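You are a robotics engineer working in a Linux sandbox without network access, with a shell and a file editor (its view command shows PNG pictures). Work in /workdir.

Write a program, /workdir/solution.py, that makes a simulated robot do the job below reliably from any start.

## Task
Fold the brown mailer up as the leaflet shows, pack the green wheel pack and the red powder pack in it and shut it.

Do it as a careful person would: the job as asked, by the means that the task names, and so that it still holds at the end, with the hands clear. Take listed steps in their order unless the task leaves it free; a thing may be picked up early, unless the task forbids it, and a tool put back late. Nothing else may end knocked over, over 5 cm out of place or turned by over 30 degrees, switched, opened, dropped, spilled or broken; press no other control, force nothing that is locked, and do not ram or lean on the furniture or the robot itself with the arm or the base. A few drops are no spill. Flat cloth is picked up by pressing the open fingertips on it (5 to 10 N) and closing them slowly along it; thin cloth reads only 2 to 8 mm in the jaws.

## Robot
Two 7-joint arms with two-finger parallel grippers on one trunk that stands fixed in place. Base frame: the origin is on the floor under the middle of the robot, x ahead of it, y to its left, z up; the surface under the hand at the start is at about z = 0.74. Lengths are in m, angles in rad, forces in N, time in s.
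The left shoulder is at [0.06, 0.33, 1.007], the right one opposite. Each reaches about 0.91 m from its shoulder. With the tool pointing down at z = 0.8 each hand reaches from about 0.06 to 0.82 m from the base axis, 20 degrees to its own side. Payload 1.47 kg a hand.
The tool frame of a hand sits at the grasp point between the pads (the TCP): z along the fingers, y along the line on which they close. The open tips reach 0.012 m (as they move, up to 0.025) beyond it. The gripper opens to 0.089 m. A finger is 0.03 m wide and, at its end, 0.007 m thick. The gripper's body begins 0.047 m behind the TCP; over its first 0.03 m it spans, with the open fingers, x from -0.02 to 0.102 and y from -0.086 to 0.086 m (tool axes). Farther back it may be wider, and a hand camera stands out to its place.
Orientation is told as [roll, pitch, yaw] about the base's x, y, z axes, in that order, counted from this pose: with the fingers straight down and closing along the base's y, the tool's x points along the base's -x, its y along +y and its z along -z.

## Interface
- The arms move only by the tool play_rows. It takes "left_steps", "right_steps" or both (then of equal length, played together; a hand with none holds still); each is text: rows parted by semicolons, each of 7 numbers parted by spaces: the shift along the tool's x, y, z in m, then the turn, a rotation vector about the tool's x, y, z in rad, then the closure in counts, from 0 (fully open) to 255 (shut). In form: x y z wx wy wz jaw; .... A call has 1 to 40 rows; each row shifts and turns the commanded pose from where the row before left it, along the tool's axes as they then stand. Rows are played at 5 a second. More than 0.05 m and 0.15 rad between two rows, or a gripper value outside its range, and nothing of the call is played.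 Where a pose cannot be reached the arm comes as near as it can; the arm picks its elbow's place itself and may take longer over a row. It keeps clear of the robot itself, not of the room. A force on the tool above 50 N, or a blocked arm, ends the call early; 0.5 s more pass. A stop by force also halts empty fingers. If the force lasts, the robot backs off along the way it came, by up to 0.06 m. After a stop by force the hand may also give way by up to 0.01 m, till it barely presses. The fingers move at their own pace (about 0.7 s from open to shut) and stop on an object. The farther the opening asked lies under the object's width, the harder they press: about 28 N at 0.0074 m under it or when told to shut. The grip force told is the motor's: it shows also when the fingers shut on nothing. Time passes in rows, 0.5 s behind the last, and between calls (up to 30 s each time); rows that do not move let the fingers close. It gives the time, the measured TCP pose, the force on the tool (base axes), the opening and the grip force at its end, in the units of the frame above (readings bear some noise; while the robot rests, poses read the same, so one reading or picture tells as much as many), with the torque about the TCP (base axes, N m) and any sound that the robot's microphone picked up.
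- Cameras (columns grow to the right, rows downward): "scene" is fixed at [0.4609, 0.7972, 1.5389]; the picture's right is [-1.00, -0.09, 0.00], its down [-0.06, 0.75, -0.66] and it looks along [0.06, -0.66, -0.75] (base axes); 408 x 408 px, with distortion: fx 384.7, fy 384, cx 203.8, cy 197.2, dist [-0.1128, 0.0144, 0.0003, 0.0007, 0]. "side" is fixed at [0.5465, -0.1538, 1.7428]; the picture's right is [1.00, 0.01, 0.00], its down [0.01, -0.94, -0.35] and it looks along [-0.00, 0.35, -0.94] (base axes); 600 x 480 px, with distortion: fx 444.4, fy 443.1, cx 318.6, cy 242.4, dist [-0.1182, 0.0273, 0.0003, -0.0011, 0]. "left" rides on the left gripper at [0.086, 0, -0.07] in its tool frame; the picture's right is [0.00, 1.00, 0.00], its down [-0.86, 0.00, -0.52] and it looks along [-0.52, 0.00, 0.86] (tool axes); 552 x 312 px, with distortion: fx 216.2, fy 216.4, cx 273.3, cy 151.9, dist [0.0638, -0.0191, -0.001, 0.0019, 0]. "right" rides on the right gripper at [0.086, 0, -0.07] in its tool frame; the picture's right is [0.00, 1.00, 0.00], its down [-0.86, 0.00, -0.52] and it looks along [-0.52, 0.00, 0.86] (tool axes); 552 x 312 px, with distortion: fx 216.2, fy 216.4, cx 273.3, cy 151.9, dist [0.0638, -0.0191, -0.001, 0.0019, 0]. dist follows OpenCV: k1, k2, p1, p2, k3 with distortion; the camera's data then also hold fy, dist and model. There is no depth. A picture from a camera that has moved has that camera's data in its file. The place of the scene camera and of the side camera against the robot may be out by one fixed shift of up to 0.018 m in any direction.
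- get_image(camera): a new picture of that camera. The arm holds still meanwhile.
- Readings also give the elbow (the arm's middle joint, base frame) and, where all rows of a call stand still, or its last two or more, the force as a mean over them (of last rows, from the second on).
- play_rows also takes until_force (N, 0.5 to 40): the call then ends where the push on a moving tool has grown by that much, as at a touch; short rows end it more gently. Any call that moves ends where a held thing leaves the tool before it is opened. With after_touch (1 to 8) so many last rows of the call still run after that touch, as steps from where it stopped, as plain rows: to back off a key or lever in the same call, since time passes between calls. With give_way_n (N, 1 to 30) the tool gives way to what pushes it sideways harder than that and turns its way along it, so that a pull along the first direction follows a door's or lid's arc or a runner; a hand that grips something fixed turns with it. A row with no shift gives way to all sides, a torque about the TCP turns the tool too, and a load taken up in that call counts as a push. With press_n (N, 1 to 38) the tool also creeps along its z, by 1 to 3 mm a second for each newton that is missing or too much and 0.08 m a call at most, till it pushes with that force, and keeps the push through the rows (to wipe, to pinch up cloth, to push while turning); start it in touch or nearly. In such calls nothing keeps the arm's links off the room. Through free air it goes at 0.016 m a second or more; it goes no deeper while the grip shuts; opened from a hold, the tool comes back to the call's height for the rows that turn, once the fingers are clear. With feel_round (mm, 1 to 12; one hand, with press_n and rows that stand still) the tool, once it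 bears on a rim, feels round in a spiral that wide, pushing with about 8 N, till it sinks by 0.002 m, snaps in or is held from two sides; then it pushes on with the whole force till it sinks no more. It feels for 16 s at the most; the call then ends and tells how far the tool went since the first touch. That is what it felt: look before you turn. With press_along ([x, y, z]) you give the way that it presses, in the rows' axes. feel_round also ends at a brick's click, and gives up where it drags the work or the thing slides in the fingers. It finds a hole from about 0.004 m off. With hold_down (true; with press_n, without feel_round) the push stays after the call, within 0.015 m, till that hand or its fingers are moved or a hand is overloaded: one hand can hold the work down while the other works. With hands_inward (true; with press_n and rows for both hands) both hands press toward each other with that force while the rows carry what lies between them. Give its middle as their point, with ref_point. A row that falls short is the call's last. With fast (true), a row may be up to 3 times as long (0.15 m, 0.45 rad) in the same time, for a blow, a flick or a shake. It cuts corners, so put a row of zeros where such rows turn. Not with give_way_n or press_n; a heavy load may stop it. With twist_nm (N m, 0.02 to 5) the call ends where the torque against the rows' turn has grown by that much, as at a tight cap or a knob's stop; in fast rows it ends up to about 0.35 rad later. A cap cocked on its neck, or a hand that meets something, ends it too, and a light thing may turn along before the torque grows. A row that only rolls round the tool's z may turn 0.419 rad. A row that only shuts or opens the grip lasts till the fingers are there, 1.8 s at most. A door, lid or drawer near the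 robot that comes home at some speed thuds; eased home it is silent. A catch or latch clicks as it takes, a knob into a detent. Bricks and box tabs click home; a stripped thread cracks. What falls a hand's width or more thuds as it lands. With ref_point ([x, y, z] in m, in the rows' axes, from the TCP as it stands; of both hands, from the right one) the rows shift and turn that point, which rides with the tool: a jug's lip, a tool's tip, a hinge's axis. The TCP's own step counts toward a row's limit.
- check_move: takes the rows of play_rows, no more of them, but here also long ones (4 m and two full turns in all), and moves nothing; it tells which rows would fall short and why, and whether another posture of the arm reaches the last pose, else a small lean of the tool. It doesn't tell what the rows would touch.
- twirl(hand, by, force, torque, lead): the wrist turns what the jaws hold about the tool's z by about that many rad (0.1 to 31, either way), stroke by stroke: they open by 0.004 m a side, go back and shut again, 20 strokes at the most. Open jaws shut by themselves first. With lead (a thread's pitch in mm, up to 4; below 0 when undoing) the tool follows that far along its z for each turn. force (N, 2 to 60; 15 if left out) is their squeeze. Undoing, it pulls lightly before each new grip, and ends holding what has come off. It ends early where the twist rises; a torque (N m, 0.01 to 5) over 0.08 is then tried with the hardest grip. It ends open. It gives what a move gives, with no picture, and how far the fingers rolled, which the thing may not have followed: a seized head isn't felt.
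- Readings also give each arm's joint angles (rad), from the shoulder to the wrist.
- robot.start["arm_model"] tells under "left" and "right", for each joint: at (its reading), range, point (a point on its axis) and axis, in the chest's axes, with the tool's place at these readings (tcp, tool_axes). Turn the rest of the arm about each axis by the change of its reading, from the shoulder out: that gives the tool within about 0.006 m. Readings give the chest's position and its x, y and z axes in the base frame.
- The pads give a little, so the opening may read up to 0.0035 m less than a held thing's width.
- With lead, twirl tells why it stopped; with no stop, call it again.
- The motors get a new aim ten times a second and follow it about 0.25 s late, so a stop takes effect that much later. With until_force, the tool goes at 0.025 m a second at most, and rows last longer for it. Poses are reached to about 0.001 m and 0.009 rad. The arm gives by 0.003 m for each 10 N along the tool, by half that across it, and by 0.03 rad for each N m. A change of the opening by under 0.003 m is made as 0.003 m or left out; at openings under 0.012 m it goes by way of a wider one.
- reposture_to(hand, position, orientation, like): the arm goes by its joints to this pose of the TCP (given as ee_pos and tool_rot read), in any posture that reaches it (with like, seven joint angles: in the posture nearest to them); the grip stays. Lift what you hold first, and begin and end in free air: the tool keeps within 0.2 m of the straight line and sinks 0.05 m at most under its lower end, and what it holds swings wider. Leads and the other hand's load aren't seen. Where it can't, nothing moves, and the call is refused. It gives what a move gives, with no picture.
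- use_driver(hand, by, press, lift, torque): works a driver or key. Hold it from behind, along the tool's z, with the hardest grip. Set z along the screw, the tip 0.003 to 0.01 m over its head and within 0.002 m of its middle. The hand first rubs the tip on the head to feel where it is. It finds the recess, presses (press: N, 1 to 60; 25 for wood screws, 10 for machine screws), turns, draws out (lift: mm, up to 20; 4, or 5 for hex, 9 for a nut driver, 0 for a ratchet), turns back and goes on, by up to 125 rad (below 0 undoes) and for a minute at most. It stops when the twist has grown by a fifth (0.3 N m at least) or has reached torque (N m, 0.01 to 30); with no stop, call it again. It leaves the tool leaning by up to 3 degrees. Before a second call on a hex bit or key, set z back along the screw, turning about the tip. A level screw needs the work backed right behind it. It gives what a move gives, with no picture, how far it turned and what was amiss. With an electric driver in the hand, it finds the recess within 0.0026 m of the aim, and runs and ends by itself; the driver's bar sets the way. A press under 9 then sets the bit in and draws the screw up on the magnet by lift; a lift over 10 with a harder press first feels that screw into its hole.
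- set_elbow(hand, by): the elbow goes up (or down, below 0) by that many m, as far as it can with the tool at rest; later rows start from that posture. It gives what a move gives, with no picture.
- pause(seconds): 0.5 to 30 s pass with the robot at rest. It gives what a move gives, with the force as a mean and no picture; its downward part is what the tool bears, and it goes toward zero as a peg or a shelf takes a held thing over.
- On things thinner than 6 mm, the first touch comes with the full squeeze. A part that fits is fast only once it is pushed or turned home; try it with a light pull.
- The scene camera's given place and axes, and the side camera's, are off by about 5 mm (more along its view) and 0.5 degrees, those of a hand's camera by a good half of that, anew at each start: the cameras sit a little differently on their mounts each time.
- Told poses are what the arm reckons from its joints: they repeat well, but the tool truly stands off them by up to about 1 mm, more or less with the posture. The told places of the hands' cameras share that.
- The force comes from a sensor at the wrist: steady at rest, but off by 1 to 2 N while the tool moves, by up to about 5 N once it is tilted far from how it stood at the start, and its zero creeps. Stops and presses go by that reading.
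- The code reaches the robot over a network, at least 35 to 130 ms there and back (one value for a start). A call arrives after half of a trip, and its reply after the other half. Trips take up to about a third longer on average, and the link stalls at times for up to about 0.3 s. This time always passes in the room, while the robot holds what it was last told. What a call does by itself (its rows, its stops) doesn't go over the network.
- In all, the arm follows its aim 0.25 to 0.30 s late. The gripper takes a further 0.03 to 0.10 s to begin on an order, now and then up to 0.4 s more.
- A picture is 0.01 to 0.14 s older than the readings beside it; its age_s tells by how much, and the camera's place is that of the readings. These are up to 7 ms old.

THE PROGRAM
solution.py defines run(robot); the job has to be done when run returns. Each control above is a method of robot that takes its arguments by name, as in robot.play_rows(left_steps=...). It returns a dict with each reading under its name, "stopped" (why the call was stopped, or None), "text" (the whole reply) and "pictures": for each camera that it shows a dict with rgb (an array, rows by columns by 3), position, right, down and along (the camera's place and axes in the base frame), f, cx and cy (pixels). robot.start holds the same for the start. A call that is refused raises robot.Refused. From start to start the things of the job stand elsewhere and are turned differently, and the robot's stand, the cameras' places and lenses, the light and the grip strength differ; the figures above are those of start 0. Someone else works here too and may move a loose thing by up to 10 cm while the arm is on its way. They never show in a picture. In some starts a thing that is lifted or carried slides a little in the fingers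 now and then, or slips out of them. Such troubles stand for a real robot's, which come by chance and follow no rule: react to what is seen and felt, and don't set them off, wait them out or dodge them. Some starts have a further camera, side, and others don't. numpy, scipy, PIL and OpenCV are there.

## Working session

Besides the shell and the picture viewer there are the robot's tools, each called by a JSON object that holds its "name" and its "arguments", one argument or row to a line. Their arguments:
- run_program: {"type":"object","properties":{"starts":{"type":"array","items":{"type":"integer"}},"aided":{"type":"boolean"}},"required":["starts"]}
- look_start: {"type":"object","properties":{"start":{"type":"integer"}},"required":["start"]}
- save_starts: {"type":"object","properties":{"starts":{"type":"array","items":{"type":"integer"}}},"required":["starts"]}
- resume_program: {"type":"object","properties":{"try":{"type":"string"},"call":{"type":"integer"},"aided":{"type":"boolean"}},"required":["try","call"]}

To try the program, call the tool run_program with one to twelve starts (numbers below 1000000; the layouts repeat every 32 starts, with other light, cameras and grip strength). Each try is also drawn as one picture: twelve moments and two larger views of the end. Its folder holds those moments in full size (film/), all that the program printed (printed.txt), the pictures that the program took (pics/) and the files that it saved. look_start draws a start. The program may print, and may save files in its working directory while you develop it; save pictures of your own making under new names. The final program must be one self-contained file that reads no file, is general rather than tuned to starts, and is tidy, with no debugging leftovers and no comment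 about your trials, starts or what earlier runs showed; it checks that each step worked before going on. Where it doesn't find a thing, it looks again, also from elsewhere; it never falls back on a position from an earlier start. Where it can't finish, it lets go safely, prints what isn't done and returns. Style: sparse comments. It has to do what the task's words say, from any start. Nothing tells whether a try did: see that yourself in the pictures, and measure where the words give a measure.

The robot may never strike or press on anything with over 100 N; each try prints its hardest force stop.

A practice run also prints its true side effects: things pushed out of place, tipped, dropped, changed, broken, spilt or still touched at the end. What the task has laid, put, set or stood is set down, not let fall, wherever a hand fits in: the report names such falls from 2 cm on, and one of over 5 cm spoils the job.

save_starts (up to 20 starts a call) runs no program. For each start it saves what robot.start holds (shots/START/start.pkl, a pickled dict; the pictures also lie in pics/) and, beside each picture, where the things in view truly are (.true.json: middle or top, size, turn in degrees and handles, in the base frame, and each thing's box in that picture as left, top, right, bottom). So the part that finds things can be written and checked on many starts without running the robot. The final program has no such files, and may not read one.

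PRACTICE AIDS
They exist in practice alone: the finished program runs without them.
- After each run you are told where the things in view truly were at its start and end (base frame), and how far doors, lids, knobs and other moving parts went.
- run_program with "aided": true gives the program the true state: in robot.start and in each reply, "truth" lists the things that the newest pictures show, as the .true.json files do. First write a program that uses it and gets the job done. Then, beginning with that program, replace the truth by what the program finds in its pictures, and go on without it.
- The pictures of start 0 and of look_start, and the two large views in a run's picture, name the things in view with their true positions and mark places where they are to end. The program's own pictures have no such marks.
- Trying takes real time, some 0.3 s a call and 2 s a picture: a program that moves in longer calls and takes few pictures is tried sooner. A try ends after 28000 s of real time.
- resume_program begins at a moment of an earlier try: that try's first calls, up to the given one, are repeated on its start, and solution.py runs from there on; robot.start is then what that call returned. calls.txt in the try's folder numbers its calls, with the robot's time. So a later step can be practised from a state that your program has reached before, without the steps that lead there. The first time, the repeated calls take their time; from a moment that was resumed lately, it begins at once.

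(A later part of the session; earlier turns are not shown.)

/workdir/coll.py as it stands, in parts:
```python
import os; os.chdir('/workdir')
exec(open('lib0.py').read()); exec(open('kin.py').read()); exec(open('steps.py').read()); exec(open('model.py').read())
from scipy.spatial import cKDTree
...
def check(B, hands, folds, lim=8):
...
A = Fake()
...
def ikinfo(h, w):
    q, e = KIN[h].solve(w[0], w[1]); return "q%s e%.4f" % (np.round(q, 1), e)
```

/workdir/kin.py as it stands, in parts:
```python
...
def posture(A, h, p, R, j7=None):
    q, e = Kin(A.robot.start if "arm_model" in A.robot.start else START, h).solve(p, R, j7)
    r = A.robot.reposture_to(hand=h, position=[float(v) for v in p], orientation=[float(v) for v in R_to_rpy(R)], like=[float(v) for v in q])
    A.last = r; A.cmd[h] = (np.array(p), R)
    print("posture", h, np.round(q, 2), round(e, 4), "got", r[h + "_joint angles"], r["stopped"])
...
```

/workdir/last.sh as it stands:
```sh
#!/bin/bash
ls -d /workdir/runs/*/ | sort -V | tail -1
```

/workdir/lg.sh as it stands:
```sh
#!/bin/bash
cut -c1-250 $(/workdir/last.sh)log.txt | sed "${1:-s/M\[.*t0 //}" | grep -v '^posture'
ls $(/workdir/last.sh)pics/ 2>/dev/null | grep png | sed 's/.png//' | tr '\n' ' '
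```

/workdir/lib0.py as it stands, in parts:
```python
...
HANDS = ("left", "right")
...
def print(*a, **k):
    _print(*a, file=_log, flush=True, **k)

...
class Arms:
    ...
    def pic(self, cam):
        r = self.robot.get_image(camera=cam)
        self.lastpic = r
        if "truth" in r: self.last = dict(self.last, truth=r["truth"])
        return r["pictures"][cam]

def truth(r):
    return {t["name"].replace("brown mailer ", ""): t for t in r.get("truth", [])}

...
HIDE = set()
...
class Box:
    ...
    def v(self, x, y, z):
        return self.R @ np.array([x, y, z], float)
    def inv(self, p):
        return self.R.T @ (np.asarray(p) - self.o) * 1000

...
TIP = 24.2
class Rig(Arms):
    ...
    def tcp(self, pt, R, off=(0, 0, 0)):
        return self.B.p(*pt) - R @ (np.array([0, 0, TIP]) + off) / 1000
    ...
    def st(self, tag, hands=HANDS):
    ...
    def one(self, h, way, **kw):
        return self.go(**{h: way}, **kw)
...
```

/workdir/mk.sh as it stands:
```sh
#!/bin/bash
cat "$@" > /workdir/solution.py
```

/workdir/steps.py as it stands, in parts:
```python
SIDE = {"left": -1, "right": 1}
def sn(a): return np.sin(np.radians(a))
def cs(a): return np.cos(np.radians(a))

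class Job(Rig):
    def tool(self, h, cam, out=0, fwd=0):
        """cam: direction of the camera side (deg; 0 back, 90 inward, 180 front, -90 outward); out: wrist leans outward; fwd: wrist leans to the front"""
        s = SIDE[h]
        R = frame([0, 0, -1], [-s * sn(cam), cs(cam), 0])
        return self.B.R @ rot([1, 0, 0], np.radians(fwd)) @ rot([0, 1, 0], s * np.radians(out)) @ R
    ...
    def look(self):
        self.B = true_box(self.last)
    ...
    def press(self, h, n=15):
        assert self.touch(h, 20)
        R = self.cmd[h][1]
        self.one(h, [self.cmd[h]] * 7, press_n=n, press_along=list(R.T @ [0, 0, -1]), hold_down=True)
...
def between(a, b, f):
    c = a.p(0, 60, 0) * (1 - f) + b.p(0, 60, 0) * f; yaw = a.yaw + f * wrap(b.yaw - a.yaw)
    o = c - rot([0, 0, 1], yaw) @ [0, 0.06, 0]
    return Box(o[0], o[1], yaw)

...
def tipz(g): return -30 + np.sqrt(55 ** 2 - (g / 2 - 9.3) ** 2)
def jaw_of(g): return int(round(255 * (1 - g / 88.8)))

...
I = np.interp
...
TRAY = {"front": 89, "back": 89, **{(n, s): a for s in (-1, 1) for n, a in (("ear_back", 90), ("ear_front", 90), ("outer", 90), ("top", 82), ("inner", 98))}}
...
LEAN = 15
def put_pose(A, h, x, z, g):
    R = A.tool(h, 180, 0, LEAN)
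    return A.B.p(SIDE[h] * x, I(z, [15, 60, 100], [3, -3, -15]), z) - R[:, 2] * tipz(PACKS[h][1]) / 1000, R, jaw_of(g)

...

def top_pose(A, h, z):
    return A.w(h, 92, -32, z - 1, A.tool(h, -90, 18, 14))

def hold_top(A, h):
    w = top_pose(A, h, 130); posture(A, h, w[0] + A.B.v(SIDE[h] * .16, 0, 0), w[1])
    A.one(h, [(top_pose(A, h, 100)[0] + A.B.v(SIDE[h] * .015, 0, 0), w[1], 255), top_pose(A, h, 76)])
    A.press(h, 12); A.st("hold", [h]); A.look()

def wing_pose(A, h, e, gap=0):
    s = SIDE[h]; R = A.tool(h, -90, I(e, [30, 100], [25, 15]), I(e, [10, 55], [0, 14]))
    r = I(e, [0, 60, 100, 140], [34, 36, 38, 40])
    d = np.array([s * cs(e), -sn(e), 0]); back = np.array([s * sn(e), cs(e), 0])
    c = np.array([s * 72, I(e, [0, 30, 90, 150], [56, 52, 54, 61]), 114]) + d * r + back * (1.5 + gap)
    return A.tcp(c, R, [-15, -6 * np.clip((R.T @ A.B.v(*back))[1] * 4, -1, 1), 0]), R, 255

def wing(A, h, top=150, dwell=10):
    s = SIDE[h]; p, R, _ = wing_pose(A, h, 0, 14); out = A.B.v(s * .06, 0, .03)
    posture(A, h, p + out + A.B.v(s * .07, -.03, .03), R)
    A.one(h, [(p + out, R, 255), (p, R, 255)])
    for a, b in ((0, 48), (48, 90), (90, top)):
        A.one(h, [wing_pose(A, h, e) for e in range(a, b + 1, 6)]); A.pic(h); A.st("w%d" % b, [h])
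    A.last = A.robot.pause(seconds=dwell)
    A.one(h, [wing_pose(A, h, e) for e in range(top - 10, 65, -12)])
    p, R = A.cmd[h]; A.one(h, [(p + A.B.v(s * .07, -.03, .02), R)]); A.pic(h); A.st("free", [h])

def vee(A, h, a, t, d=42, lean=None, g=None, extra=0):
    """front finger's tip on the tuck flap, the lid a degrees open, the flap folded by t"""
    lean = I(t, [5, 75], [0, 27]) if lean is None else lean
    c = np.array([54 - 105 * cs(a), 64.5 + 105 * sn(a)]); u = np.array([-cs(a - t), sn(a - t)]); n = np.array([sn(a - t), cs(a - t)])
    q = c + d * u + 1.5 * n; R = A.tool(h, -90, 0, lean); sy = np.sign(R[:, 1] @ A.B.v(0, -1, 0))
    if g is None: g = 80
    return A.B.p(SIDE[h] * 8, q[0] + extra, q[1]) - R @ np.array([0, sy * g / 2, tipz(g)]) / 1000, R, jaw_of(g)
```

View /workdir/v/m.png

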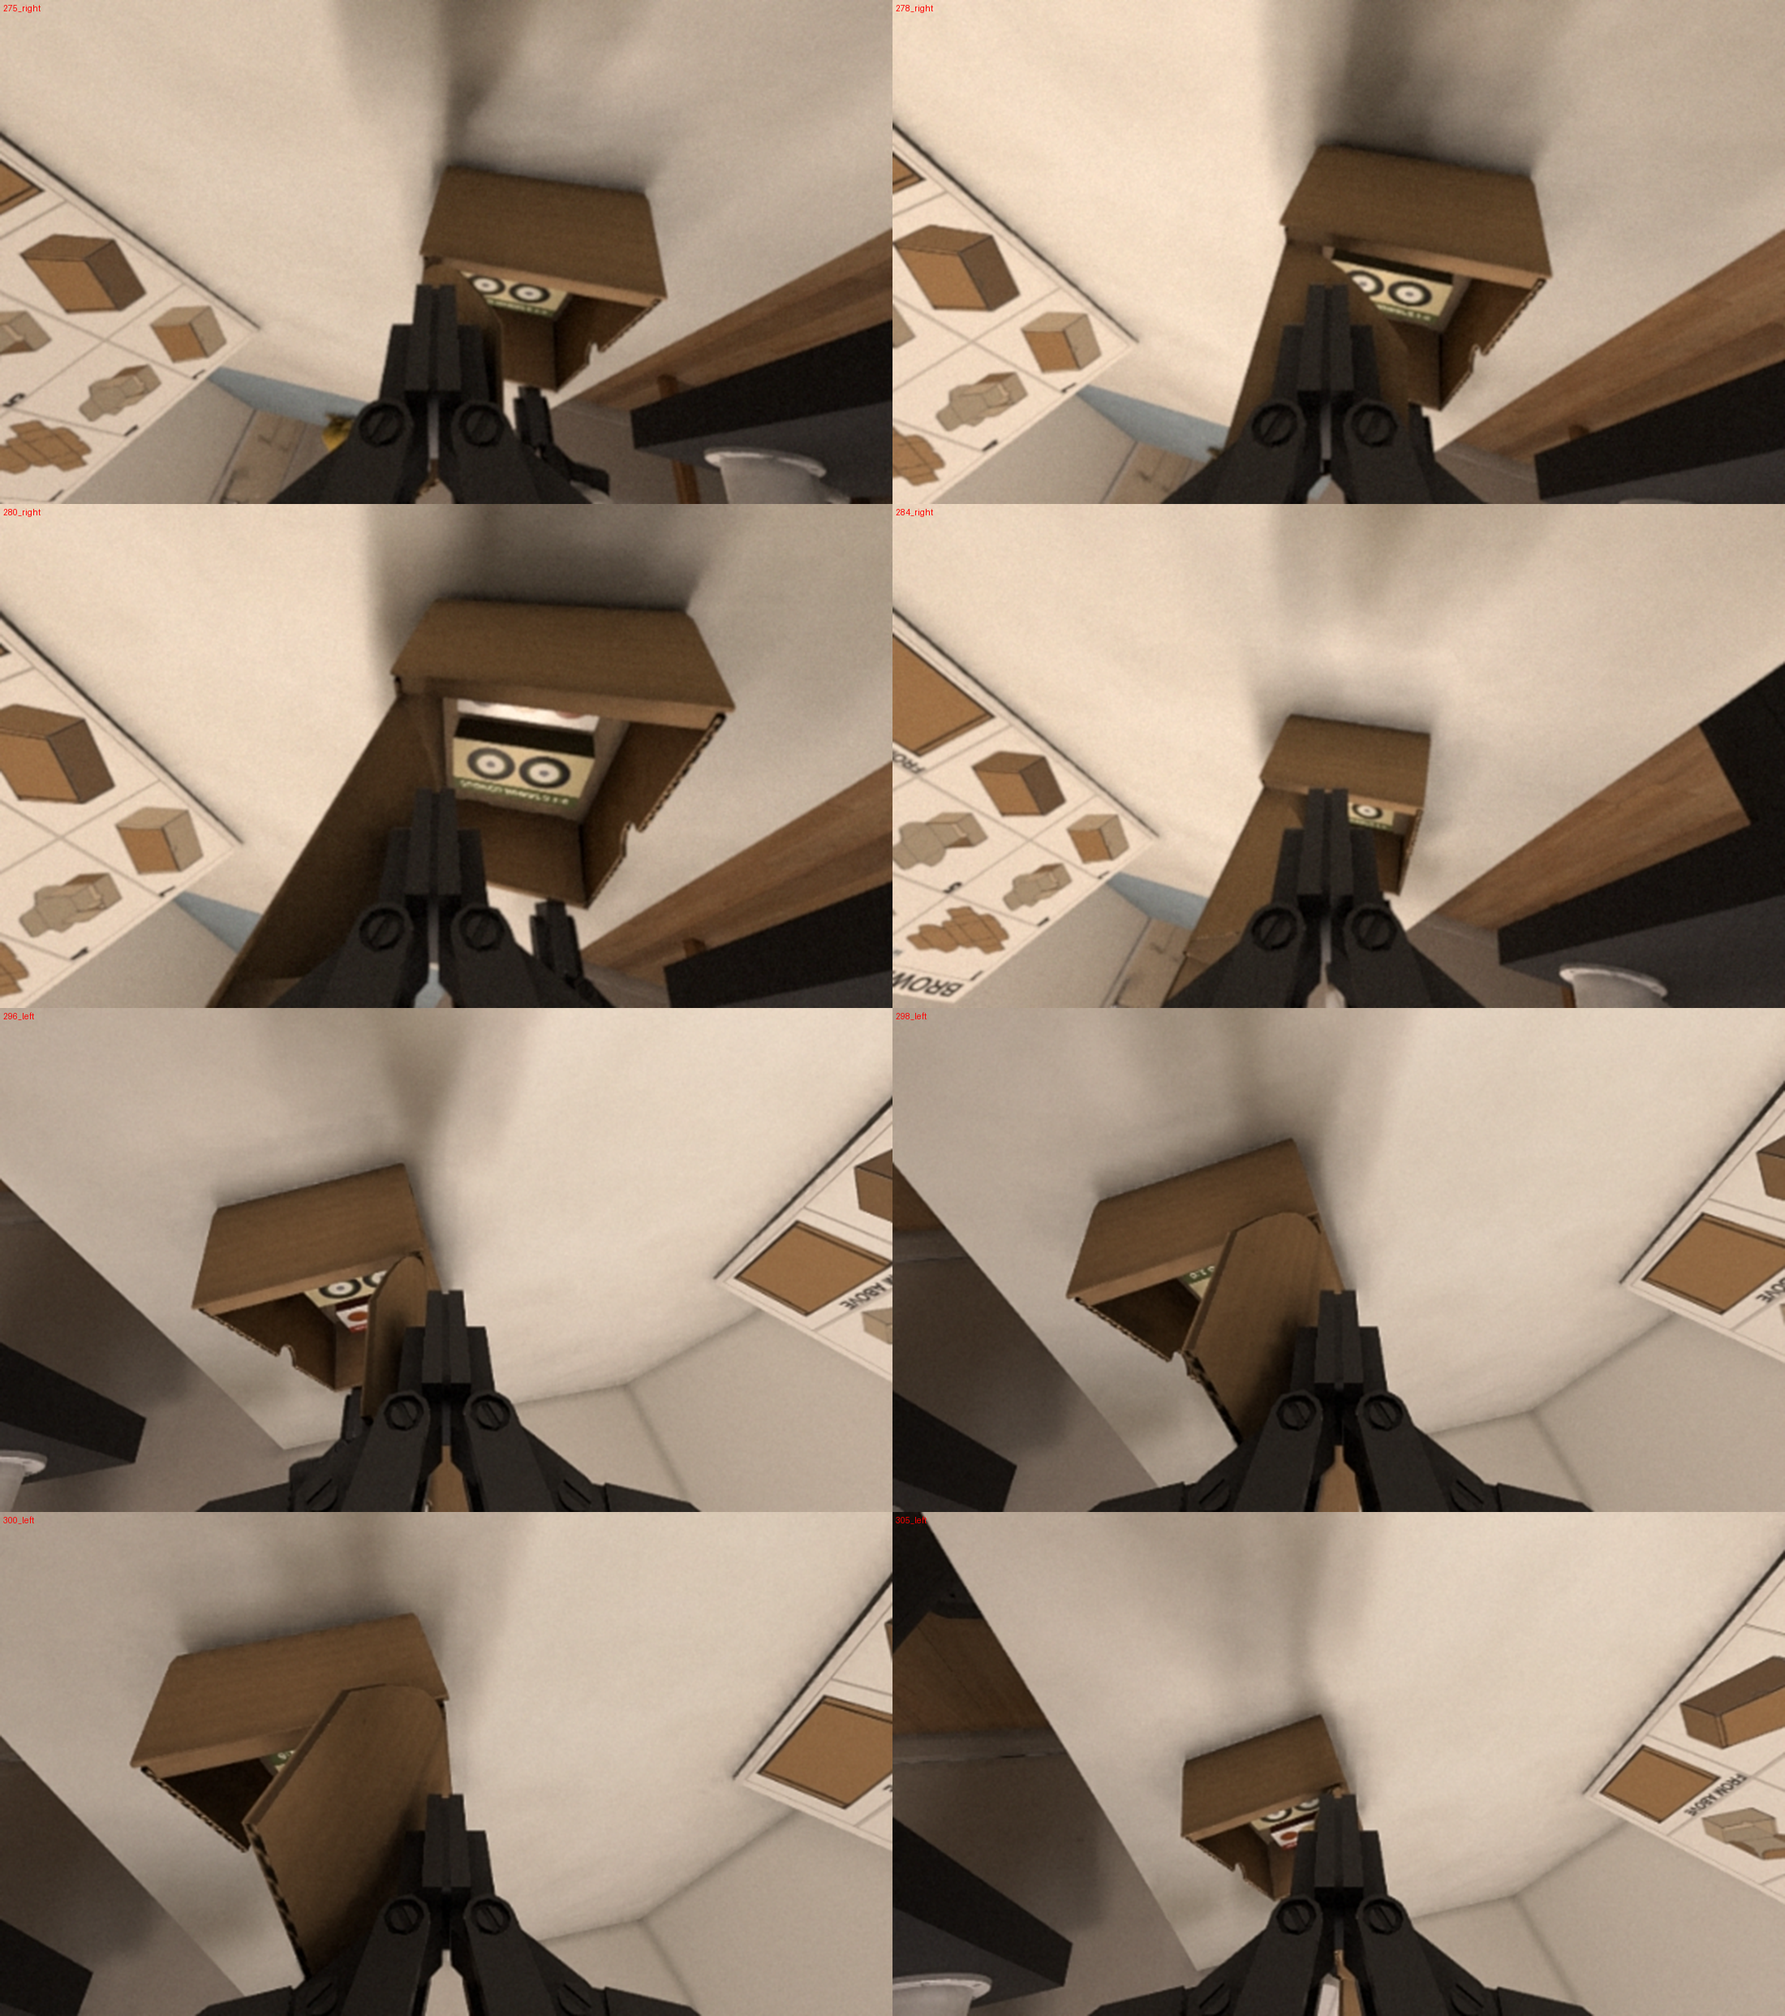

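View /workdir/runs/042_start4/film.png

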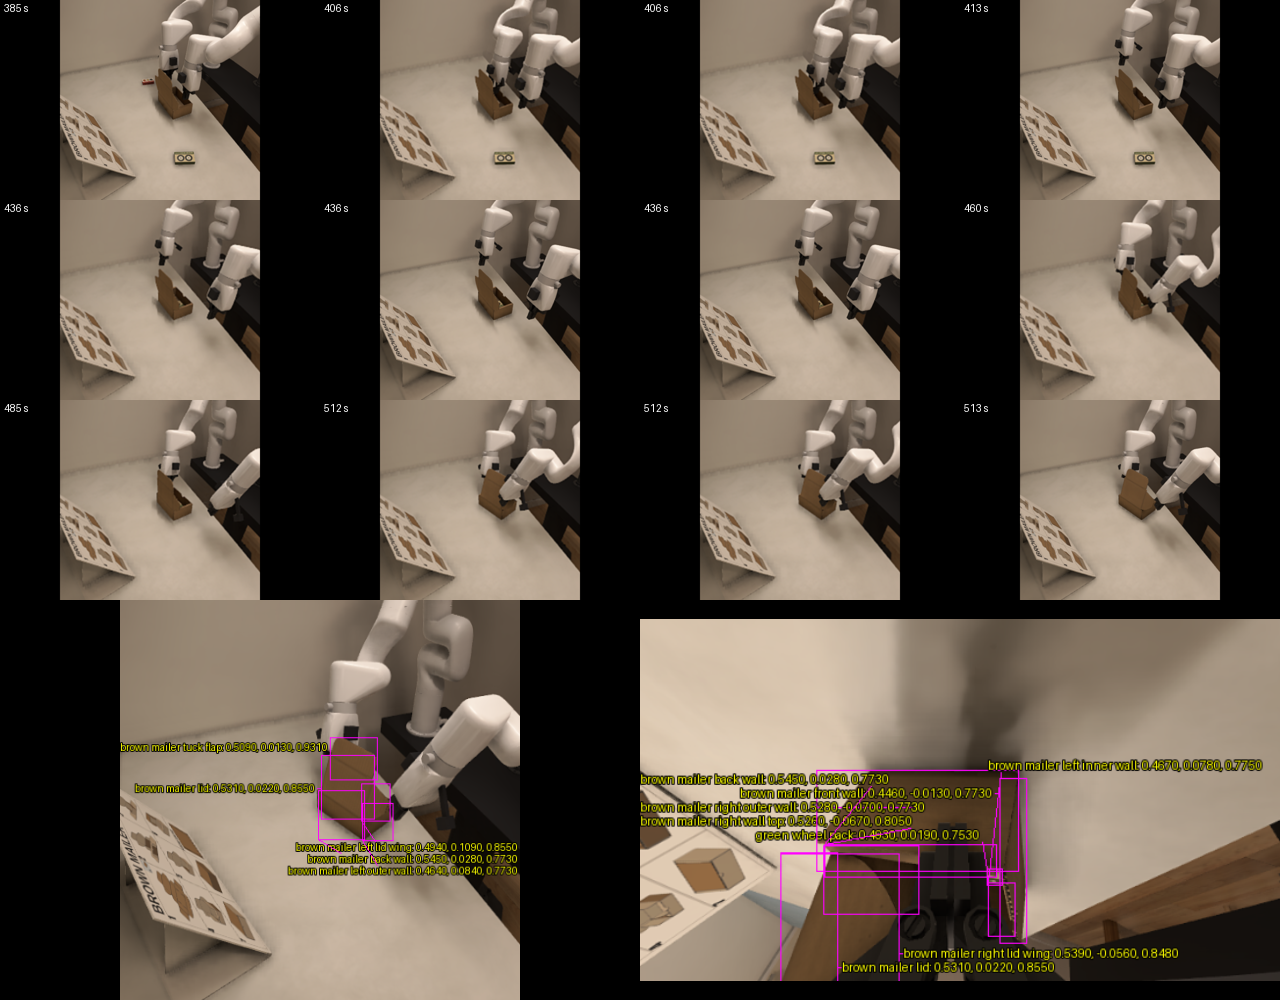

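```bash
cd /workdir
python3 - <<'E'
import re
s=open('steps.py').read()
a=s.index('def top_pose'); 
s=s[:a]+'''def top_pose(A, h, z):
    return A.w(h, 94, -5, z - 2, A.tool(h, -90, 22, 0))

def hold_top(A, h):
    w = top_pose(A, h, 130)
    A.one(h, [(top_pose(A, h, 100)[0] + A.B.v(SIDE[h] * .03, 0, 0), w[1], 255), top_pose(A, h, 76)])
    A.press(h, 18); A.st("hold", [h]); A.look()

def pinch_pose(A, h, z, g):
    R = A.tool(h, -90, 22)
    return A.B.p(SIDE[h] * 42, -54, z) - R[:, 2] * TIP / 1000, R, jaw_of(g)

def pinch(A, h):
    A.one(h, [pinch_pose(A, h, 100, 30), pinch_pose(A, h, 48, 30)] + [pinch_pose(A, h, 48, 0)] * 4); A.st("pinch", [h]); A.look()

def unpinch(A, h):
    A.one(h, [pinch_pose(A, h, 48, 24)] * 3 + [pinch_pose(A, h, 100, 24)])
    p, R = A.cmd[h]; A.one(h, [(p + A.B.v(SIDE[h] * .13, 0, .02), R)])

def wing_pose(A, h, e, gap=0):
    s = SIDE[h]; R = A.tool(h, -90, I(e, [30, 100], [25, 15]), I(e, [10, 55, 110, 150], [0, 14, 14, 20]))
    r = I(e, [0, 60, 100, 140], [42, 42, 42, 42])
    d = np.array([s * cs(e), -sn(e), 0]); back = np.array([s * sn(e), cs(e), 0])
    c = np.array([s * 72, I(e, [0, 24, 90, 150], [56, 50, 53, 60]), 114]) + d * r + back * (1.5 + gap)
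    return A.tcp(c, R, [-15, -6 * np.clip((R.T @ A.B.v(*back))[1] * 4, -1, 1), 0]), R, 255

def wing(A, h, top=150, dwell=10):
    s = SIDE[h]; p, R, _ = wing_pose(A, h, 0, 14); out = A.B.v(s * .06, 0, .03)
    A.one(h, [(p + out + A.B.v(s * .03, -.05, 0), R, 255), (p + out, R, 255), (p, R, 255)])
    for a, b in ((0, 48), (48, 90), (90, top)):
        A.one(h, [wing_pose(A, h, e) for e in range(a, b + 1, 6)]); A.pic(h); A.st("w%d" % b, [h])
    A.last = A.robot.pause(seconds=dwell)
    A.one(h, [wing_pose(A, h, e) for e in range(top - 10, 65, -12)])
    p, R = A.cmd[h]; A.one(h, [(p + A.B.v(s * .05, -.06, .02), R)]); A.pic(h); A.st("free", [h])

def vee(A, h, a, t, d=42, lean=None, g=80, extra=0, x=15, out=8):
    """front finger's tip on the tuck flap, the lid a degrees open, the flap folded by t"""
    lean = I(t, [5, 75], [0, 27]) if lean is None else lean
    c = np.array([54 - 105 * cs(a), 64.5 + 105 * sn(a)]); u = np.array([-cs(a - t), sn(a - t)]); n = np.array([sn(a - t), cs(a - t)])
    q = c + d * u + 1.5 * n; R = A.tool(h, -90, out, lean); sy = np.sign(R[:, 1] @ A.B.v(0, -1, 0))
    return A.B.p(SIDE[h] * x, q[0] + extra, q[1]) - R @ np.array([0, sy * g / 2, tipz(g)]) / 1000, R, jaw_of(g)
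'''
open('steps.py','w').write(s)
E
cat > t3.py <<'E'
exec(open('/workdir/coll.py').read())
hold=pinch_pose(A,"left",48,3); print(ikinfo("left",hold), ikinfo("right",pinch_pose(A,"right",48,3)))
print(check(A.B,[hold],{**TRAY,("wing",-1):85}))
for e in (0,30,60,90,120,150,156):
    w=wing_pose(A,"right",e)
    print(e,[c for c in check(A.B,[w,hold],{**TRAY,("wing",1):e}) if c[0]!='1'],ikinfo("right",w),ikinfo("left",wing_pose(A,"left",e)))
hold=top_pose(A,"right",65); print(ikinfo("right",hold))
W={**TRAY,("wing",-1):90,("wing",1):90}
for lid in (0,30,60,90):
    print(lid,[c for c in check(A.B,[hold],{**W,"lid":lid,"tuck":5})])
for a,t,g,e in ((90,0,80,6),(60,5,80,6),(30,5,80,5),(1,5,80,0),(3,40,80,0),(6,60,80,0),(10,77,72,0),(20,91,62,0),(32,101,56,0),(36,120,45,0),(30,112,50,0),(22,105,55,0)):
    w=vee(A,"left",a,t,g=g,extra=e)
    print(a,t,[c for c in check(A.B,[w,hold],{**W,"lid":90-a,"tuck":t}) if c[0]!='1'],ikinfo("left",w),ikinfo("right",vee(A,"right",a,t,g=g,extra=e)))
E
python3 t3.py
```

```text
q[0.6 0.2 0.  2.4 0.8 0.5 1.5] e0.0000 q[0.6 0.2 0.  2.4 0.8 0.5 1.5] e0.0000
['0tip-1-front -1', '0tip+1-front 1']
0 ['0tip-1-wingR 6', '0tip+1-wingR -1', '0link+1-wingR 6'] q[0.2 0.2 0.  2.1 0.6 0.8 1.4] e0.0000 q[0.2 0.2 0.  2.1 0.6 0.8 1.4] e0.0000
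30 ['0tip-1-wingR 0', '0tip+1-wingR -1'] q[0.3 0.1 0.  2.3 0.7 0.6 1.3] e0.0000 q[0.3 0.1 0.  2.3 0.7 0.6 1.3] e0.0000
60 ['0tip-1-wingR 1', '0tip+1-wingR -1'] q[0.4 0.  0.  2.4 0.6 0.4 1.4] e0.0000 q[0.4 0.  0.  2.4 0.6 0.4 1.4] e0.0000
90 ['0tip-1-wingR -0', '0tip+1-wingR -0'] q[0.5 0.  0.  2.4 0.4 0.4 1.7] e0.0000 q[0.5 0.  0.  2.4 0.4 0.4 1.7] e0.0000
120 ['0tip-1-wingR -0', '0tip+1-wingR 3'] q[0.5 0.1 0.  2.4 0.3 0.3 1.8] e0.0000 q[0.5 0.1 0.  2.4 0.3 0.3 1.8] e0.0000
150 ['0tip-1-wingR -1', '0link-1-wingR 7', '0tip+1-wingR 1'] q[0.6 0.1 0.  2.4 0.2 0.2 1.9] e0.0000 q[0.6 0.1 0.  2.4 0.2 0.2 1.9] e0.0000
156 ['0tip-1-wingR -1', '0link-1-lid 6', '0link-1-tuck 6', '0link-1-wingR 6', '0tip+1-wingR 1', '0body-tuck 6'] q[0.6 0.1 0.  2.4 0.2 0.2 1.9] e0.0000 q[0.6 0.1 0.  2.4 0.2 0.2 1.9] e0.0000
q[0.4 0.2 0.  2.3 0.7 0.6 1.4] e0.0000
0 ['0tip-1-outerR 1', '0tip-1-topR 1', '0tip-1-innerR 3', '0tip+1-outerR 1', '0tip+1-topR 1', '0tip+1-innerR 3']
30 ['0tip-1-wingR 8', '0tip-1-outerR 1', '0tip-1-topR 1', '0tip-1-innerR 3', '0tip+1-outerR 1', '0tip+1-topR 1', '0tip+1-innerR 3']
60 ['0tip-1-wingR 7', '0tip-1-outerR 1', '0tip-1-topR 1', '0tip-1-innerR 3', '0tip+1-wingR 7', '0tip+1-outerR 1', '0tip+1-topR 1', '0tip+1-innerR 3']
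90 ['0tip-1-lid 7', '0tip-1-wingR 7', '0tip-1-outerR 1', '0tip-1-topR 1', '0tip-1-innerR 3', '0tip+1-lid 7', '0tip+1-wingR 7', '0tip+1-outerR 1', '0tip+1-topR 1', '0tip+1-innerR 3']
90 0 ['0tip-1-tuck -1'] q[ 0.5  0.4 -0.   1.5  0.1  1.2  2. ] e0.0000 q[ 0.5  0.4 -0.   1.5  0.1  1.2  2. ] e0.0000
60 5 ['0tip-1-tuck -1'] q[ 0.6  0.2 -0.   1.9  0.1  1.   2.1] e0.0000 q[ 0.6  0.2 -0.   1.9  0.1  1.   2.1] e0.0000
30 5 ['0tip-1-tuck -1'] q[ 0.6  0.1 -0.   2.1  0.2  0.8  2.1] e0.0000 q[ 0.6  0.1 -0.   2.1  0.2  0.8  2.1] e0.0000
1 5 ['0tip-1-tuck -1', '0tip+1-lid -1'] q[ 0.7  0.2 -0.   2.3  0.2  0.6  2.1] e0.0000 q[ 0.7  0.2 -0.   2.3  0.2  0.6  2.1] e0.0000
3 40 ['0tip-1-tuck -1', '0tip+1-lid -1'] q[ 0.7  0.2 -0.   2.4 -0.2  0.3  2.4] e0.0000 q[ 0.7  0.2 -0.   2.4 -0.2  0.3  2.4] e0.0000
6 60 ['0tip-1-tuck -1', '0tip+1-lid -1'] q[ 0.7  0.2 -0.   2.4 -0.7  0.2  2.9] e0.0000 q[ 0.7  0.2 -0.   2.4 -0.7  0.2  2.9] e0.0000
10 77 ['0tip-1-tuck -1', '0tip+1-lid -1'] q[ 0.6  0.2 -0.   2.4 -1.2  0.2 -3. ] e0.0000 q[ 0.6  0.2 -0.   2.4 -1.2  0.2 -3. ] e0.0000
20 91 ['0tip-1-front 2', '0tip-1-tuck -1', '0tip+1-lid -1'] q[ 1.   0.1 -0.4  2.5 -0.9  0.1  3.1] e0.0042 q[ 1.   0.1 -0.4  2.5 -0.9  0.1  3.1] e0.0042
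32 101 ['0tip-1-tuck -1', '0tip+1-lid 2'] q[ 0.7  0.1 -0.   2.5 -0.9  0.2  3. ] e0.0000 q[ 0.7  0.1 -0.   2.5 -0.9  0.2  3. ] e0.0000
36 120 ['0tip-1-tuck 0', '0tip+1-lid -1'] q[ 0.7  0.1 -0.   2.4 -0.8  0.2  3. ] e0.0000 q[ 0.7  0.1 -0.   2.4 -0.8  0.2  3. ] e0.0000
30 112 ['0tip-1-front 8', '0tip-1-tuck -0', '0tip+1-lid -1'] q[ 0.7  0.1 -0.   2.4 -0.9  0.2  3. ] e0.0000 q[ 0.7  0.1 -0.   2.4 -0.9  0.2  3. ] e0.0000
22 105 ['0tip-1-front -1', '0tip-1-tuck -0', '0tip+1-lid -1'] q[ 0.9  0.1 -0.3  2.4 -0.9  0.2  3.1] e0.0031 q[ 0.9  0.1 -0.3  2.4 -0.9  0.2  3.1] e0.0031
```

```bash
cd /workdir && python3 - <<'E'
s=open('steps.py').read()
a=s.index('def vee'); 
s=s[:a]+'''def jaws(A, h, P, lean, g, out=18):
    """the front fingertip's lower corner at P = (y, z)"""
    R = A.tool(h, -90, out, lean); sy = np.sign(R[:, 1] @ A.B.v(0, -1, 0))
    return A.B.p(SIDE[h] * 32, *P) - R @ np.array([15, sy * g / 2, tipz(g)]) / 1000, R, jaw_of(g)

def on_tuck(a, t, d):
    return np.array([54 - 105 * cs(a) - d * cs(a - t) + 1.5 * sn(a - t), 64.5 + 105 * sn(a) + d * sn(a - t) + 1.5 * cs(a - t)])

def on_lid(a, d):
    return np.array([54 - d * cs(a) + 1.5 * sn(a), 64.5 + d * sn(a) + 1.5 * cs(a)])

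def between_tips(A, h, P, Q):
    d = np.subtract(Q, P)
    return jaws(A, h, P, np.degrees(np.arctan2(d[1], d[0])), np.hypot(*d))

def lid_paths(A, h):
    scoop = lambda a, t, v, lean: jaws(A, h, on_tuck(a, t, 57) + v * np.array([sn(lean), -cs(lean)]), lean, 86)
    return [("lid45", [jaws(A, h, on_tuck(a, 3, 40) + [6, 0], 0, 86) for a in range(96, 44, -4)]),
            ("lid1", [jaws(A, h, on_tuck(a, 3, I(a, [0, 40], [48, 40])) + [I(a, [0, 15], [0, 6]), 0], I(a, [0, 30], [10, 0]), 86) for a in range(41, 0, -4)]),
            ("t60", [jaws(A, h, on_tuck(I(t, [0, 40, 60], [1, 3, 6]), t, 50), I(t, [0, 60], [10, 33]), 86) for t in range(6, 61, 6)]),
            ("scoop", [scoop(7, 62, 0, 34), scoop(8, 64, 4, 35), scoop(10, 67, 8, 35)]),
            ("a25", [scoop(a, I(a, [10, 44], [67, 102]), 8, 35) for a in range(13, 26, 3)]),
            ("a44", [scoop(a, I(a, [10, 44], [67, 102]), 8, 35) for a in range(28, 45, 2)]),
            ("vee", [between_tips(A, h, (-50, 80), on_lid(54, 62)), between_tips(A, h, (-46, 78), on_lid(46, 62)), between_tips(A, h, (-42, 77), on_lid(42, 62))] + [between_tips(A, h, (-42, 75), on_lid(40, 62))] * 2),
            ("in", [between_tips(A, h, (-43, 74), on_lid(a, 62)) for a in range(38, 19, -2)]),
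            ("shut", [between_tips(A, h, (-62, 76), on_lid(18, 62))] * 2 + [between_tips(A, h, (-62, 74), on_lid(a, 62)) for a in range(16, -1, -2)])]

def lid(A, h):
    paths = lid_paths(A, h); p, R, j = paths[0][1][0]
    A.one(h, [(p + A.B.v(SIDE[h] * .15, -.06, .03), R, j), (p + A.B.v(SIDE[h] * .13, .02, .02), R, j), (p + A.B.v(0, .015, .01), R, j)])
    for name, way in paths:
        A.one(h, way); A.pic(h); A.pic("scene"); A.st(name, [h])
'''
open('steps.py','w').write(s)
E
cat > t3.py <<'E'
exec(open('/workdir/coll.py').read())
hold=top_pose(A,"right",65)
W={**TRAY,("wing",-1):90,("wing",1):90}
for (n,way),(a,t) in zip(lid_paths(A,"left"),((48,3),(1,3),(6,60),(10,67),(25,82),(44,102),(40,115),(20,112),(0,90))):
    w=way[-1]
    print(n,w[2],[c for c in check(A.B,[w,hold],{**W,"lid":90-a,"tuck":t}) if c[0]!='1'],ikinfo("left",w))
E
python3 t3.py
cat > exp/e24.py <<'E'
def run(robot):
    A = Job(robot); A.look(); HIDE.update("lfe rfe lbe rbe lo ro lt rt li ri".split())
    print({k: A.B.inv(v["centre"]).round(1) for k, v in truth(A.last).items() if "pack" in k})
    R = A.tool("right", 180, 0, LEAN)
    A.one("right", [put_pose(A, "right", 260, 130, 0)])
    for h in HANDS:
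        w = pinch_pose(A, h, 130, 30); posture(A, h, w[0] + A.B.v(SIDE[h] * .2, 0, 0), w[1])
    pinch(A, "left"); wing(A, "right", 150); unpinch(A, "left"); A.look()
    pinch(A, "right"); wing(A, "left", 150); unpinch(A, "right"); A.pic("scene"); A.st("wings")
E
./mk.sh lib0.py kin.py steps.py exp/e24.py
```

```text
lid45 8 ['0tip-1-tuck -1'] q[ 0.5  0.1 -0.   2.1  0.4  0.8  1.9] e0.0000
lid1 8 ['0tip-1-tuck -1'] q[0.7 0.1 0.  2.5 0.5 0.3 1.8] e0.0000
t60 8 ['0tip-1-tuck -1'] q[ 0.8  0.2  0.1  2.6  0.6 -0.4  1.8] e0.0000
scoop 8 ['0tip-1-tuck 1', '0tip+1-lid 0'] q[ 0.8  0.3  0.1  2.6  0.6 -0.5  1.8] e0.0000
a25 8 ['0tip-1-tuck 1'] q[ 0.9  0.2  0.   2.6  0.6 -0.4  1.7] e0.0000
a44 8 ['0tip-1-tuck 1'] q[ 0.9  0.1 -0.   2.5  0.9 -0.3  1.4] e0.0001
vee 88 ['0tip-1-tuck 2', '0tip+1-lid -1'] q[ 0.9  0.1 -0.1  2.6  0.8 -0.2  1.5] e0.0001
in 136 ['0tip-1-lid 8', '0tip-1-tuck -1', '0tip+1-lid -1'] q[ 0.7  0.1 -0.   2.5  0.4  0.1  1.8] e0.0000
shut 98 ['0tip+1-lid -1'] q[0.6 0.3 0.  2.2 0.5 0.8 1.8] e0.0000
```

{"name": "resume_program", "arguments": {
  "try": "042_start4",
  "call": 219,
  "aided": true
}}

```text
start 4: the program ran to its end; ended at 509 s after 32 calls; force stops 0; side effects: none; picture: runs/043_start4/film.png
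truly, at the start (base frame, m): brown mailer middle [0.547, 0.012, 0.741], turned -104.0 degrees; green wheel pack middle [0.6, 0.312, 0.75], turned -20.0 degrees; brown mailer inside top [0.551, 0.011, 0.743], turned -104.0 degrees; red powder pack middle [0.57, -0.27, 0.749], turned 171.0 degrees; brown mailer left front ear middle [0.492, 0.133, 0.741], turned to -0.0 degrees (shut 90.0, open 0.0); brown mailer left inner wall middle [0.593, 0.19, 0.741], turned to 0.0 degrees (shut 90.0, open 0.0); brown mailer left wall top middle [0.584, 0.157, 0.741], turned to 0.0 degrees (shut 90.0, open 0.0); brown mailer left outer wall middle [0.576, 0.123, 0.741], turned to -0.0 degrees (shut 90.0, open 0.0); brown mailer front wall middle [0.465, 0.033, 0.741], turned to 0.0 degrees (shut 90.0, open 0.0); brown mailer left back ear middle [0.655, 0.092, 0.741], turned to 0.0 degrees (shut 90.0, open 0.0); brown mailer right front ear middle [0.44, -0.068, 0.741], turned to -0.0 degrees (shut 90.0, open 0.0); brown mailer right inner wall middle [0.502, -0.166, 0.741], turned to 0.0 degrees (shut 90.0, open 0.0); brown mailer right wall top middle [0.51, -0.133, 0.741], turned to 0.0 degrees (shut 90.0, open 0.0); brown mailer right outer wall middle [0.519, -0.099, 0.741], turned to -0.0 degrees (shut 90.0, open 0.0); brown mailer back wall middle [0.63, -0.009, 0.741], turned to -0.0 degrees (shut 90.0, open 0.0); brown mailer left lid wing middle [0.735, 0.062, 0.741], turned to 0.0 degrees (shut 90.0, open 0.0)
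truly, at the end (base frame, m): brown mailer middle [0.506, 0.002, 0.741], turned -83.0 degrees; green wheel pack middle [0.507, 0.015, 0.753], turned -173.0 degrees; brown mailer inside top [0.51, 0.003, 0.743], turned -83.0 degrees; red powder pack middle [0.516, -0.048, 0.752], turned 6.0 degrees; brown mailer left lid wing middle [0.529, 0.078, 0.858], turned to 90.3 degrees (shut 90.0, open 0.0); brown mailer left wall top middle [0.495, 0.082, 0.805], turned to 81.8 degrees (shut 90.0, open 0.0); brown mailer right wall top middle [0.516, -0.077, 0.805], turned to 82.6 degrees (shut 90.0, open 0.0); brown mailer right lid wing middle [0.549, -0.069, 0.858], turned to 80.0 degrees (shut 90.0, open 0.0); brown mailer left front ear middle [0.466, 0.078, 0.772], turned to 89.5 degrees (shut 90.0, open 0.0); brown mailer left outer wall middle [0.495, 0.085, 0.773], turned to 89.6 degrees (shut 90.0, open 0.0); brown mailer left inner wall middle [0.496, 0.078, 0.775], turned to 97.5 degrees (shut 90.0, open 0.0); brown mailer right outer wall middle [0.516, -0.08, 0.773], turned to 89.6 degrees (shut 90.0, open 0.0); brown mailer right inner wall middle [0.515, -0.073, 0.774], turned to 96.7 degrees (shut 90.0, open 0.0); brown mailer left back ear middle [0.526, 0.086, 0.772], turned to 89.5 degrees (shut 90.0, open 0.0); brown mailer right back ear middle [0.546, -0.073, 0.772], turned to 89.5 degrees (shut 90.0, open 0.0); brown mailer lid middle [0.561, 0.01, 0.857], turned to -1.3 degrees (shut 90.0, open 0.0)
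truly, parts that move: brown mailer left front ear turns from 90 (shut) to 0 (open) degrees: -0 at the start, -0 to 89.5 on the way, 89.5 at the end; brown mailer left inner wall turns from 90 (shut) to 0 (open) degrees: 0 at the start, 0 to 97.5 on the way, 97.5 at the end; brown mailer left wall top turns from 90 (shut) to 0 (open) degrees: 0 at the start, 0 to 81.8 on the way, 81.8 at the end; brown mailer left outer wall turns from 90 (shut) to 0 (open) degrees: -0 at the start, -0 to 89.6 on the way, 89.6 at the end; brown mailer front wall turns from 90 (shut) to 0 (open) degrees: 0 at the start, 0 to 90.8 on the way, 90 at the end; brown mailer left back ear turns from 90 (shut) to 0 (open) degrees: 0 at the start, 0 to 89.5 on the way, 89.5 at the end; brown mailer right front ear turns from 90 (shut) to 0 (open) degrees: -0 at the start, -0 to 89.5 on the way, 89.5 at the end; brown mailer right inner wall turns from 90 (shut) to 0 (open) degrees: 0 at the start, 0 to 96.7 on the way, 96.7 at the end
```

```bash
cd /workdir && ./lg.sh 's/xxx//'; tail -3 runs/043_start4/calls.txt
```

```text
{'green wheel pack': array([-12.8,   2.6,  13. ]), 'red powder pack': array([50.9,  3.8, 12. ])}
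pinch      t=452 l[-42.9 -53.8  47.9] F[-0.9 -0.1 -0.6] w3.1 oF[-0.   0.6  0.6] | M[0.507, 0.003, 0.742] y-83.0 t0 F=90 B=89 LID=-1 lw=-1
w48        t=457 r[115.7  28.9 109.6] F[2.6 1.7 0.1] oF[-2.9 -1.  -0.7] | M[0.507, 0.003, 0.743] y-83.0 t1 B~92 F=91 LID=5 lw=-1 rw=40
w90        t=459 r[ 88.7  13.1 110.6] F[2.  2.2 0.4] oF[-2.2 -1.  -0.6] | M[0.506, 0.003, 0.742] y-83.0 t1 B~91 F=91 LID=3 rw=90
w150       t=462 r[ 50.9  34.2 108.9] F[1.5 0.  0.9] oF[-2.   0.9 -0.8] | M[0.507, 0.003, 0.742] y-83.0 t0 B~90 F=90 LID=-3 rw=152
free       t=476 r[153.5 -39.5 131.2] F[0.3 0.3 0.3] oF[-1.  -0.3 -0.8] | M[0.506, 0.002, 0.742] y-83.0 t0 F=90 B=89 LID=-1 lw=-1 rw=91
pinch      t=482 r[ 42.5 -53.8  47.7] F[0.5 0.9 0.4] w2.7 oF[-0.8  0.  -0.7] | M[0.506, 0.002, 0.742] y-83.0 t0 F=90 B=89 lw=-1 rw=80
w48        t=487 l[-115.6   29.   109.7] F[-2.3  2.2 -1.5] oF[ 1.8 -0.9  0.3] | M[0.505, 0.003, 0.742] y-82.0 t0 F=90 B=90 lw=46 rw=80
w90        t=489 l[-88.5  12.2 109.3] F[-2.3  0.7 -0.6] oF[1.8 0.5 0.7] | M[0.506, 0.002, 0.742] y-83.0 t0 B~90 F=90 LID=2 lw=91 rw=80
w150       t=492 l[-50.3  33.4 108.1] F[-2.1 -0.9 -0.7] oF[1.  1.5 0.7] | M[0.506, 0.002, 0.742] y-83.0 t0 B~89 F=90 LID=-3 lw=152
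free       t=506 l[-153.   -40.1  130. ] F[-0.8  0.3 -0.8] oF[0.8 0.8 0.4] | M[0.506, 0.002, 0.742] y-83.0 t0 F=90 B=90 LID=-1 lw=90 rw=80
wings      t=509 l[-152.7  -39.2  130.3] F[-0.9  0.4 -0.8] r[171.9 -53.9 120.4] F[0.6 0.7 0.2] w24.2 | M[0.506, 0.002, 0.741] y-83.0 t0 B~90 LID=-1 lw=90 rw=80
268_scene 275_right 277_right 280_right 284_right 291_left 293_left 295_left 299_left 302_scene 249 507.4 s play_rows
250 508.9 s play_rows
251 509.1 s get_image
```

```bash
cd /workdir && cat > t3.py <<'E'
exec(open('/workdir/coll.py').read())
for X in (.55,.6,.65):
  A.B=Box(X,0,-np.pi/2); print(X, ikinfo("right",top_pose(A,"right",65)))
  for n,way in lid_paths(A,"left"):
    print(n,ikinfo("left",way[0]),ikinfo("left",way[-1]))
E
python3 t3.py
cat > exp/e25.py <<'E'
def run(robot):
    A = Job(robot); A.look(); HIDE.update("lfe rfe lbe rbe lo ro lt rt li ri".split())
    h = "right"; pinch(A, h); B = A.B; T = Box(.6, 0, -np.pi / 2); way = []
    for f in np.linspace(0, 1, 10):
        A.B = between(B, T, f); way.append(pinch_pose(A, h, 48, 0))
    A.one(h, way); A.pic("scene"); A.look(); A.st("moved"); unpinch(A, h); A.look()
    hold_top(A, h)
    lid(A, "left")
E
./mk.sh lib0.py kin.py steps.py exp/e25.py
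```

```text
0.55 q[0.3 0.3 0.  2.1 0.6 0.7 1.4] e0.0000
lid45 q[0.4 0.7 0.  1.1 0.3 1.2 1.9] e0.0000 q[0.5 0.3 0.  1.8 0.4 0.9 1.8] e0.0000
lid1 q[0.5 0.3 0.  1.9 0.4 0.9 1.8] e0.0000 q[ 0.6  0.3 -0.   2.3  0.5  0.4  1.7] e0.0000
t60 q[0.6 0.2 0.  2.3 0.5 0.3 1.7] e0.0000 q[ 0.8  0.3 -0.2  2.5  0.1 -0.3  2.1] e0.0001
scoop q[ 0.9  0.4 -0.2  2.5  0.1 -0.4  2.1] e0.0001 q[ 0.9  0.4 -0.2  2.5  0.1 -0.4  2. ] e0.0001
a25 q[ 0.6  0.4  0.2  2.5  0.5 -0.4  1.6] e0.0000 q[ 0.9  0.3 -0.2  2.5  0.1 -0.3  2. ] e0.0000
a44 q[ 0.9  0.3 -0.3  2.5  0.1 -0.3  2.1] e0.0000 q[ 0.7  0.3  0.   2.4  0.8 -0.2  1.4] e0.0000
vee q[ 0.6  0.2  0.1  2.4  0.2 -0.   1.9] e0.0000 q[ 0.7  0.3 -0.1  2.4 -0.  -0.2  2.1] e0.0000
in q[ 0.7  0.2 -0.1  2.4 -0.  -0.2  2.1] e0.0000 q[0.6 0.2 0.  2.3 0.4 0.2 1.7] e0.0000
shut q[ 0.6  0.3 -0.   2.2  0.5  0.4  1.7] e0.0000 q[0.5 0.4 0.  1.9 0.5 0.9 1.8] e0.0000
0.6 q[ 0.3  0.5 -0.   1.9  0.6  0.8  1.5] e0.0000
lid45 q[0.3 1.1 0.  0.4 0.3 1.5 1.9] e0.0001 q[0.4 0.5 0.  1.6 0.3 1.  1.8] e0.0000
lid1 q[0.4 0.4 0.  1.7 0.4 0.9 1.8] e0.0000 q[0.5 0.4 0.  2.1 0.4 0.4 1.7] e0.0000
t60 q[0.5 0.3 0.  2.1 0.4 0.3 1.7] e0.0000 q[ 0.6  0.4 -0.1  2.3  0.  -0.3  2.1] e0.0000
scoop q[ 0.7  0.4 -0.1  2.4  0.  -0.3  2.1] e0.0000 q[ 0.7  0.4 -0.1  2.3  0.  -0.3  2. ] e0.0000
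a25 q[ 0.7  0.4 -0.1  2.3  0.  -0.3  2.1] e0.0000 q[ 0.7  0.4 -0.1  2.3 -0.  -0.3  2.1] e0.0000
a44 q[ 0.7  0.4 -0.1  2.3 -0.  -0.2  2.1] e0.0000 q[ 0.6  0.3 -0.1  2.3 -0.  -0.2  2.1] e0.0000
vee q[0.5 0.3 0.1 2.2 0.2 0.  1.8] e0.0000 q[ 0.5  0.3  0.   2.3  0.  -0.1  2. ] e0.0000
in q[ 0.5  0.3  0.   2.3  0.1 -0.1  2. ] e0.0000 q[0.5 0.4 0.  2.1 0.4 0.3 1.7] e0.0000
shut q[ 0.5  0.4 -0.   2.   0.4  0.5  1.7] e0.0000 q[0.4 0.6 0.  1.7 0.4 0.9 1.8] e0.0000
0.65 q[ 0.3  0.6 -0.   1.6  0.5  0.8  1.5] e0.0000
lid45 q[0.3 1.2 0.3 0.2 0.  1.6 2. ] e0.0385 q[0.4 0.6 0.  1.3 0.3 1.1 1.8] e0.0000
lid1 q[0.4 0.6 0.  1.4 0.3 1.  1.8] e0.0000 q[0.5 0.5 0.  1.9 0.4 0.5 1.7] e0.0000
t60 q[0.5 0.5 0.  2.  0.4 0.4 1.7] e0.0000 q[ 0.5  0.5  0.   2.2  0.  -0.2  2. ] e0.0000
scoop q[ 0.5  0.5  0.   2.2  0.  -0.2  2. ] e0.0000 q[ 0.5  0.5 -0.   2.2 -0.  -0.3  2. ] e0.0000
a25 q[ 0.5  0.5 -0.   2.2 -0.  -0.2  2. ] e0.0000 q[ 0.5  0.5  0.   2.2 -0.  -0.2  2. ] e0.0000
a44 q[ 0.5  0.5  0.   2.2 -0.  -0.2  2. ] e0.0000 q[ 0.5  0.5  0.   2.1  0.  -0.1  1.9] e0.0000
vee q[0.4 0.5 0.1 2.  0.3 0.1 1.7] e0.0000 q[ 0.4  0.5  0.1  2.1  0.1 -0.   1.8] e0.0000
in q[ 0.4  0.5  0.1  2.1  0.1 -0.   1.8] e0.0000 q[0.5 0.5 0.  1.9 0.4 0.3 1.7] e0.0000
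shut q[ 0.5  0.5 -0.   1.8  0.4  0.6  1.7] e0.0000 q[0.4 0.7 0.  1.4 0.4 1.  1.8] e0.0000
```

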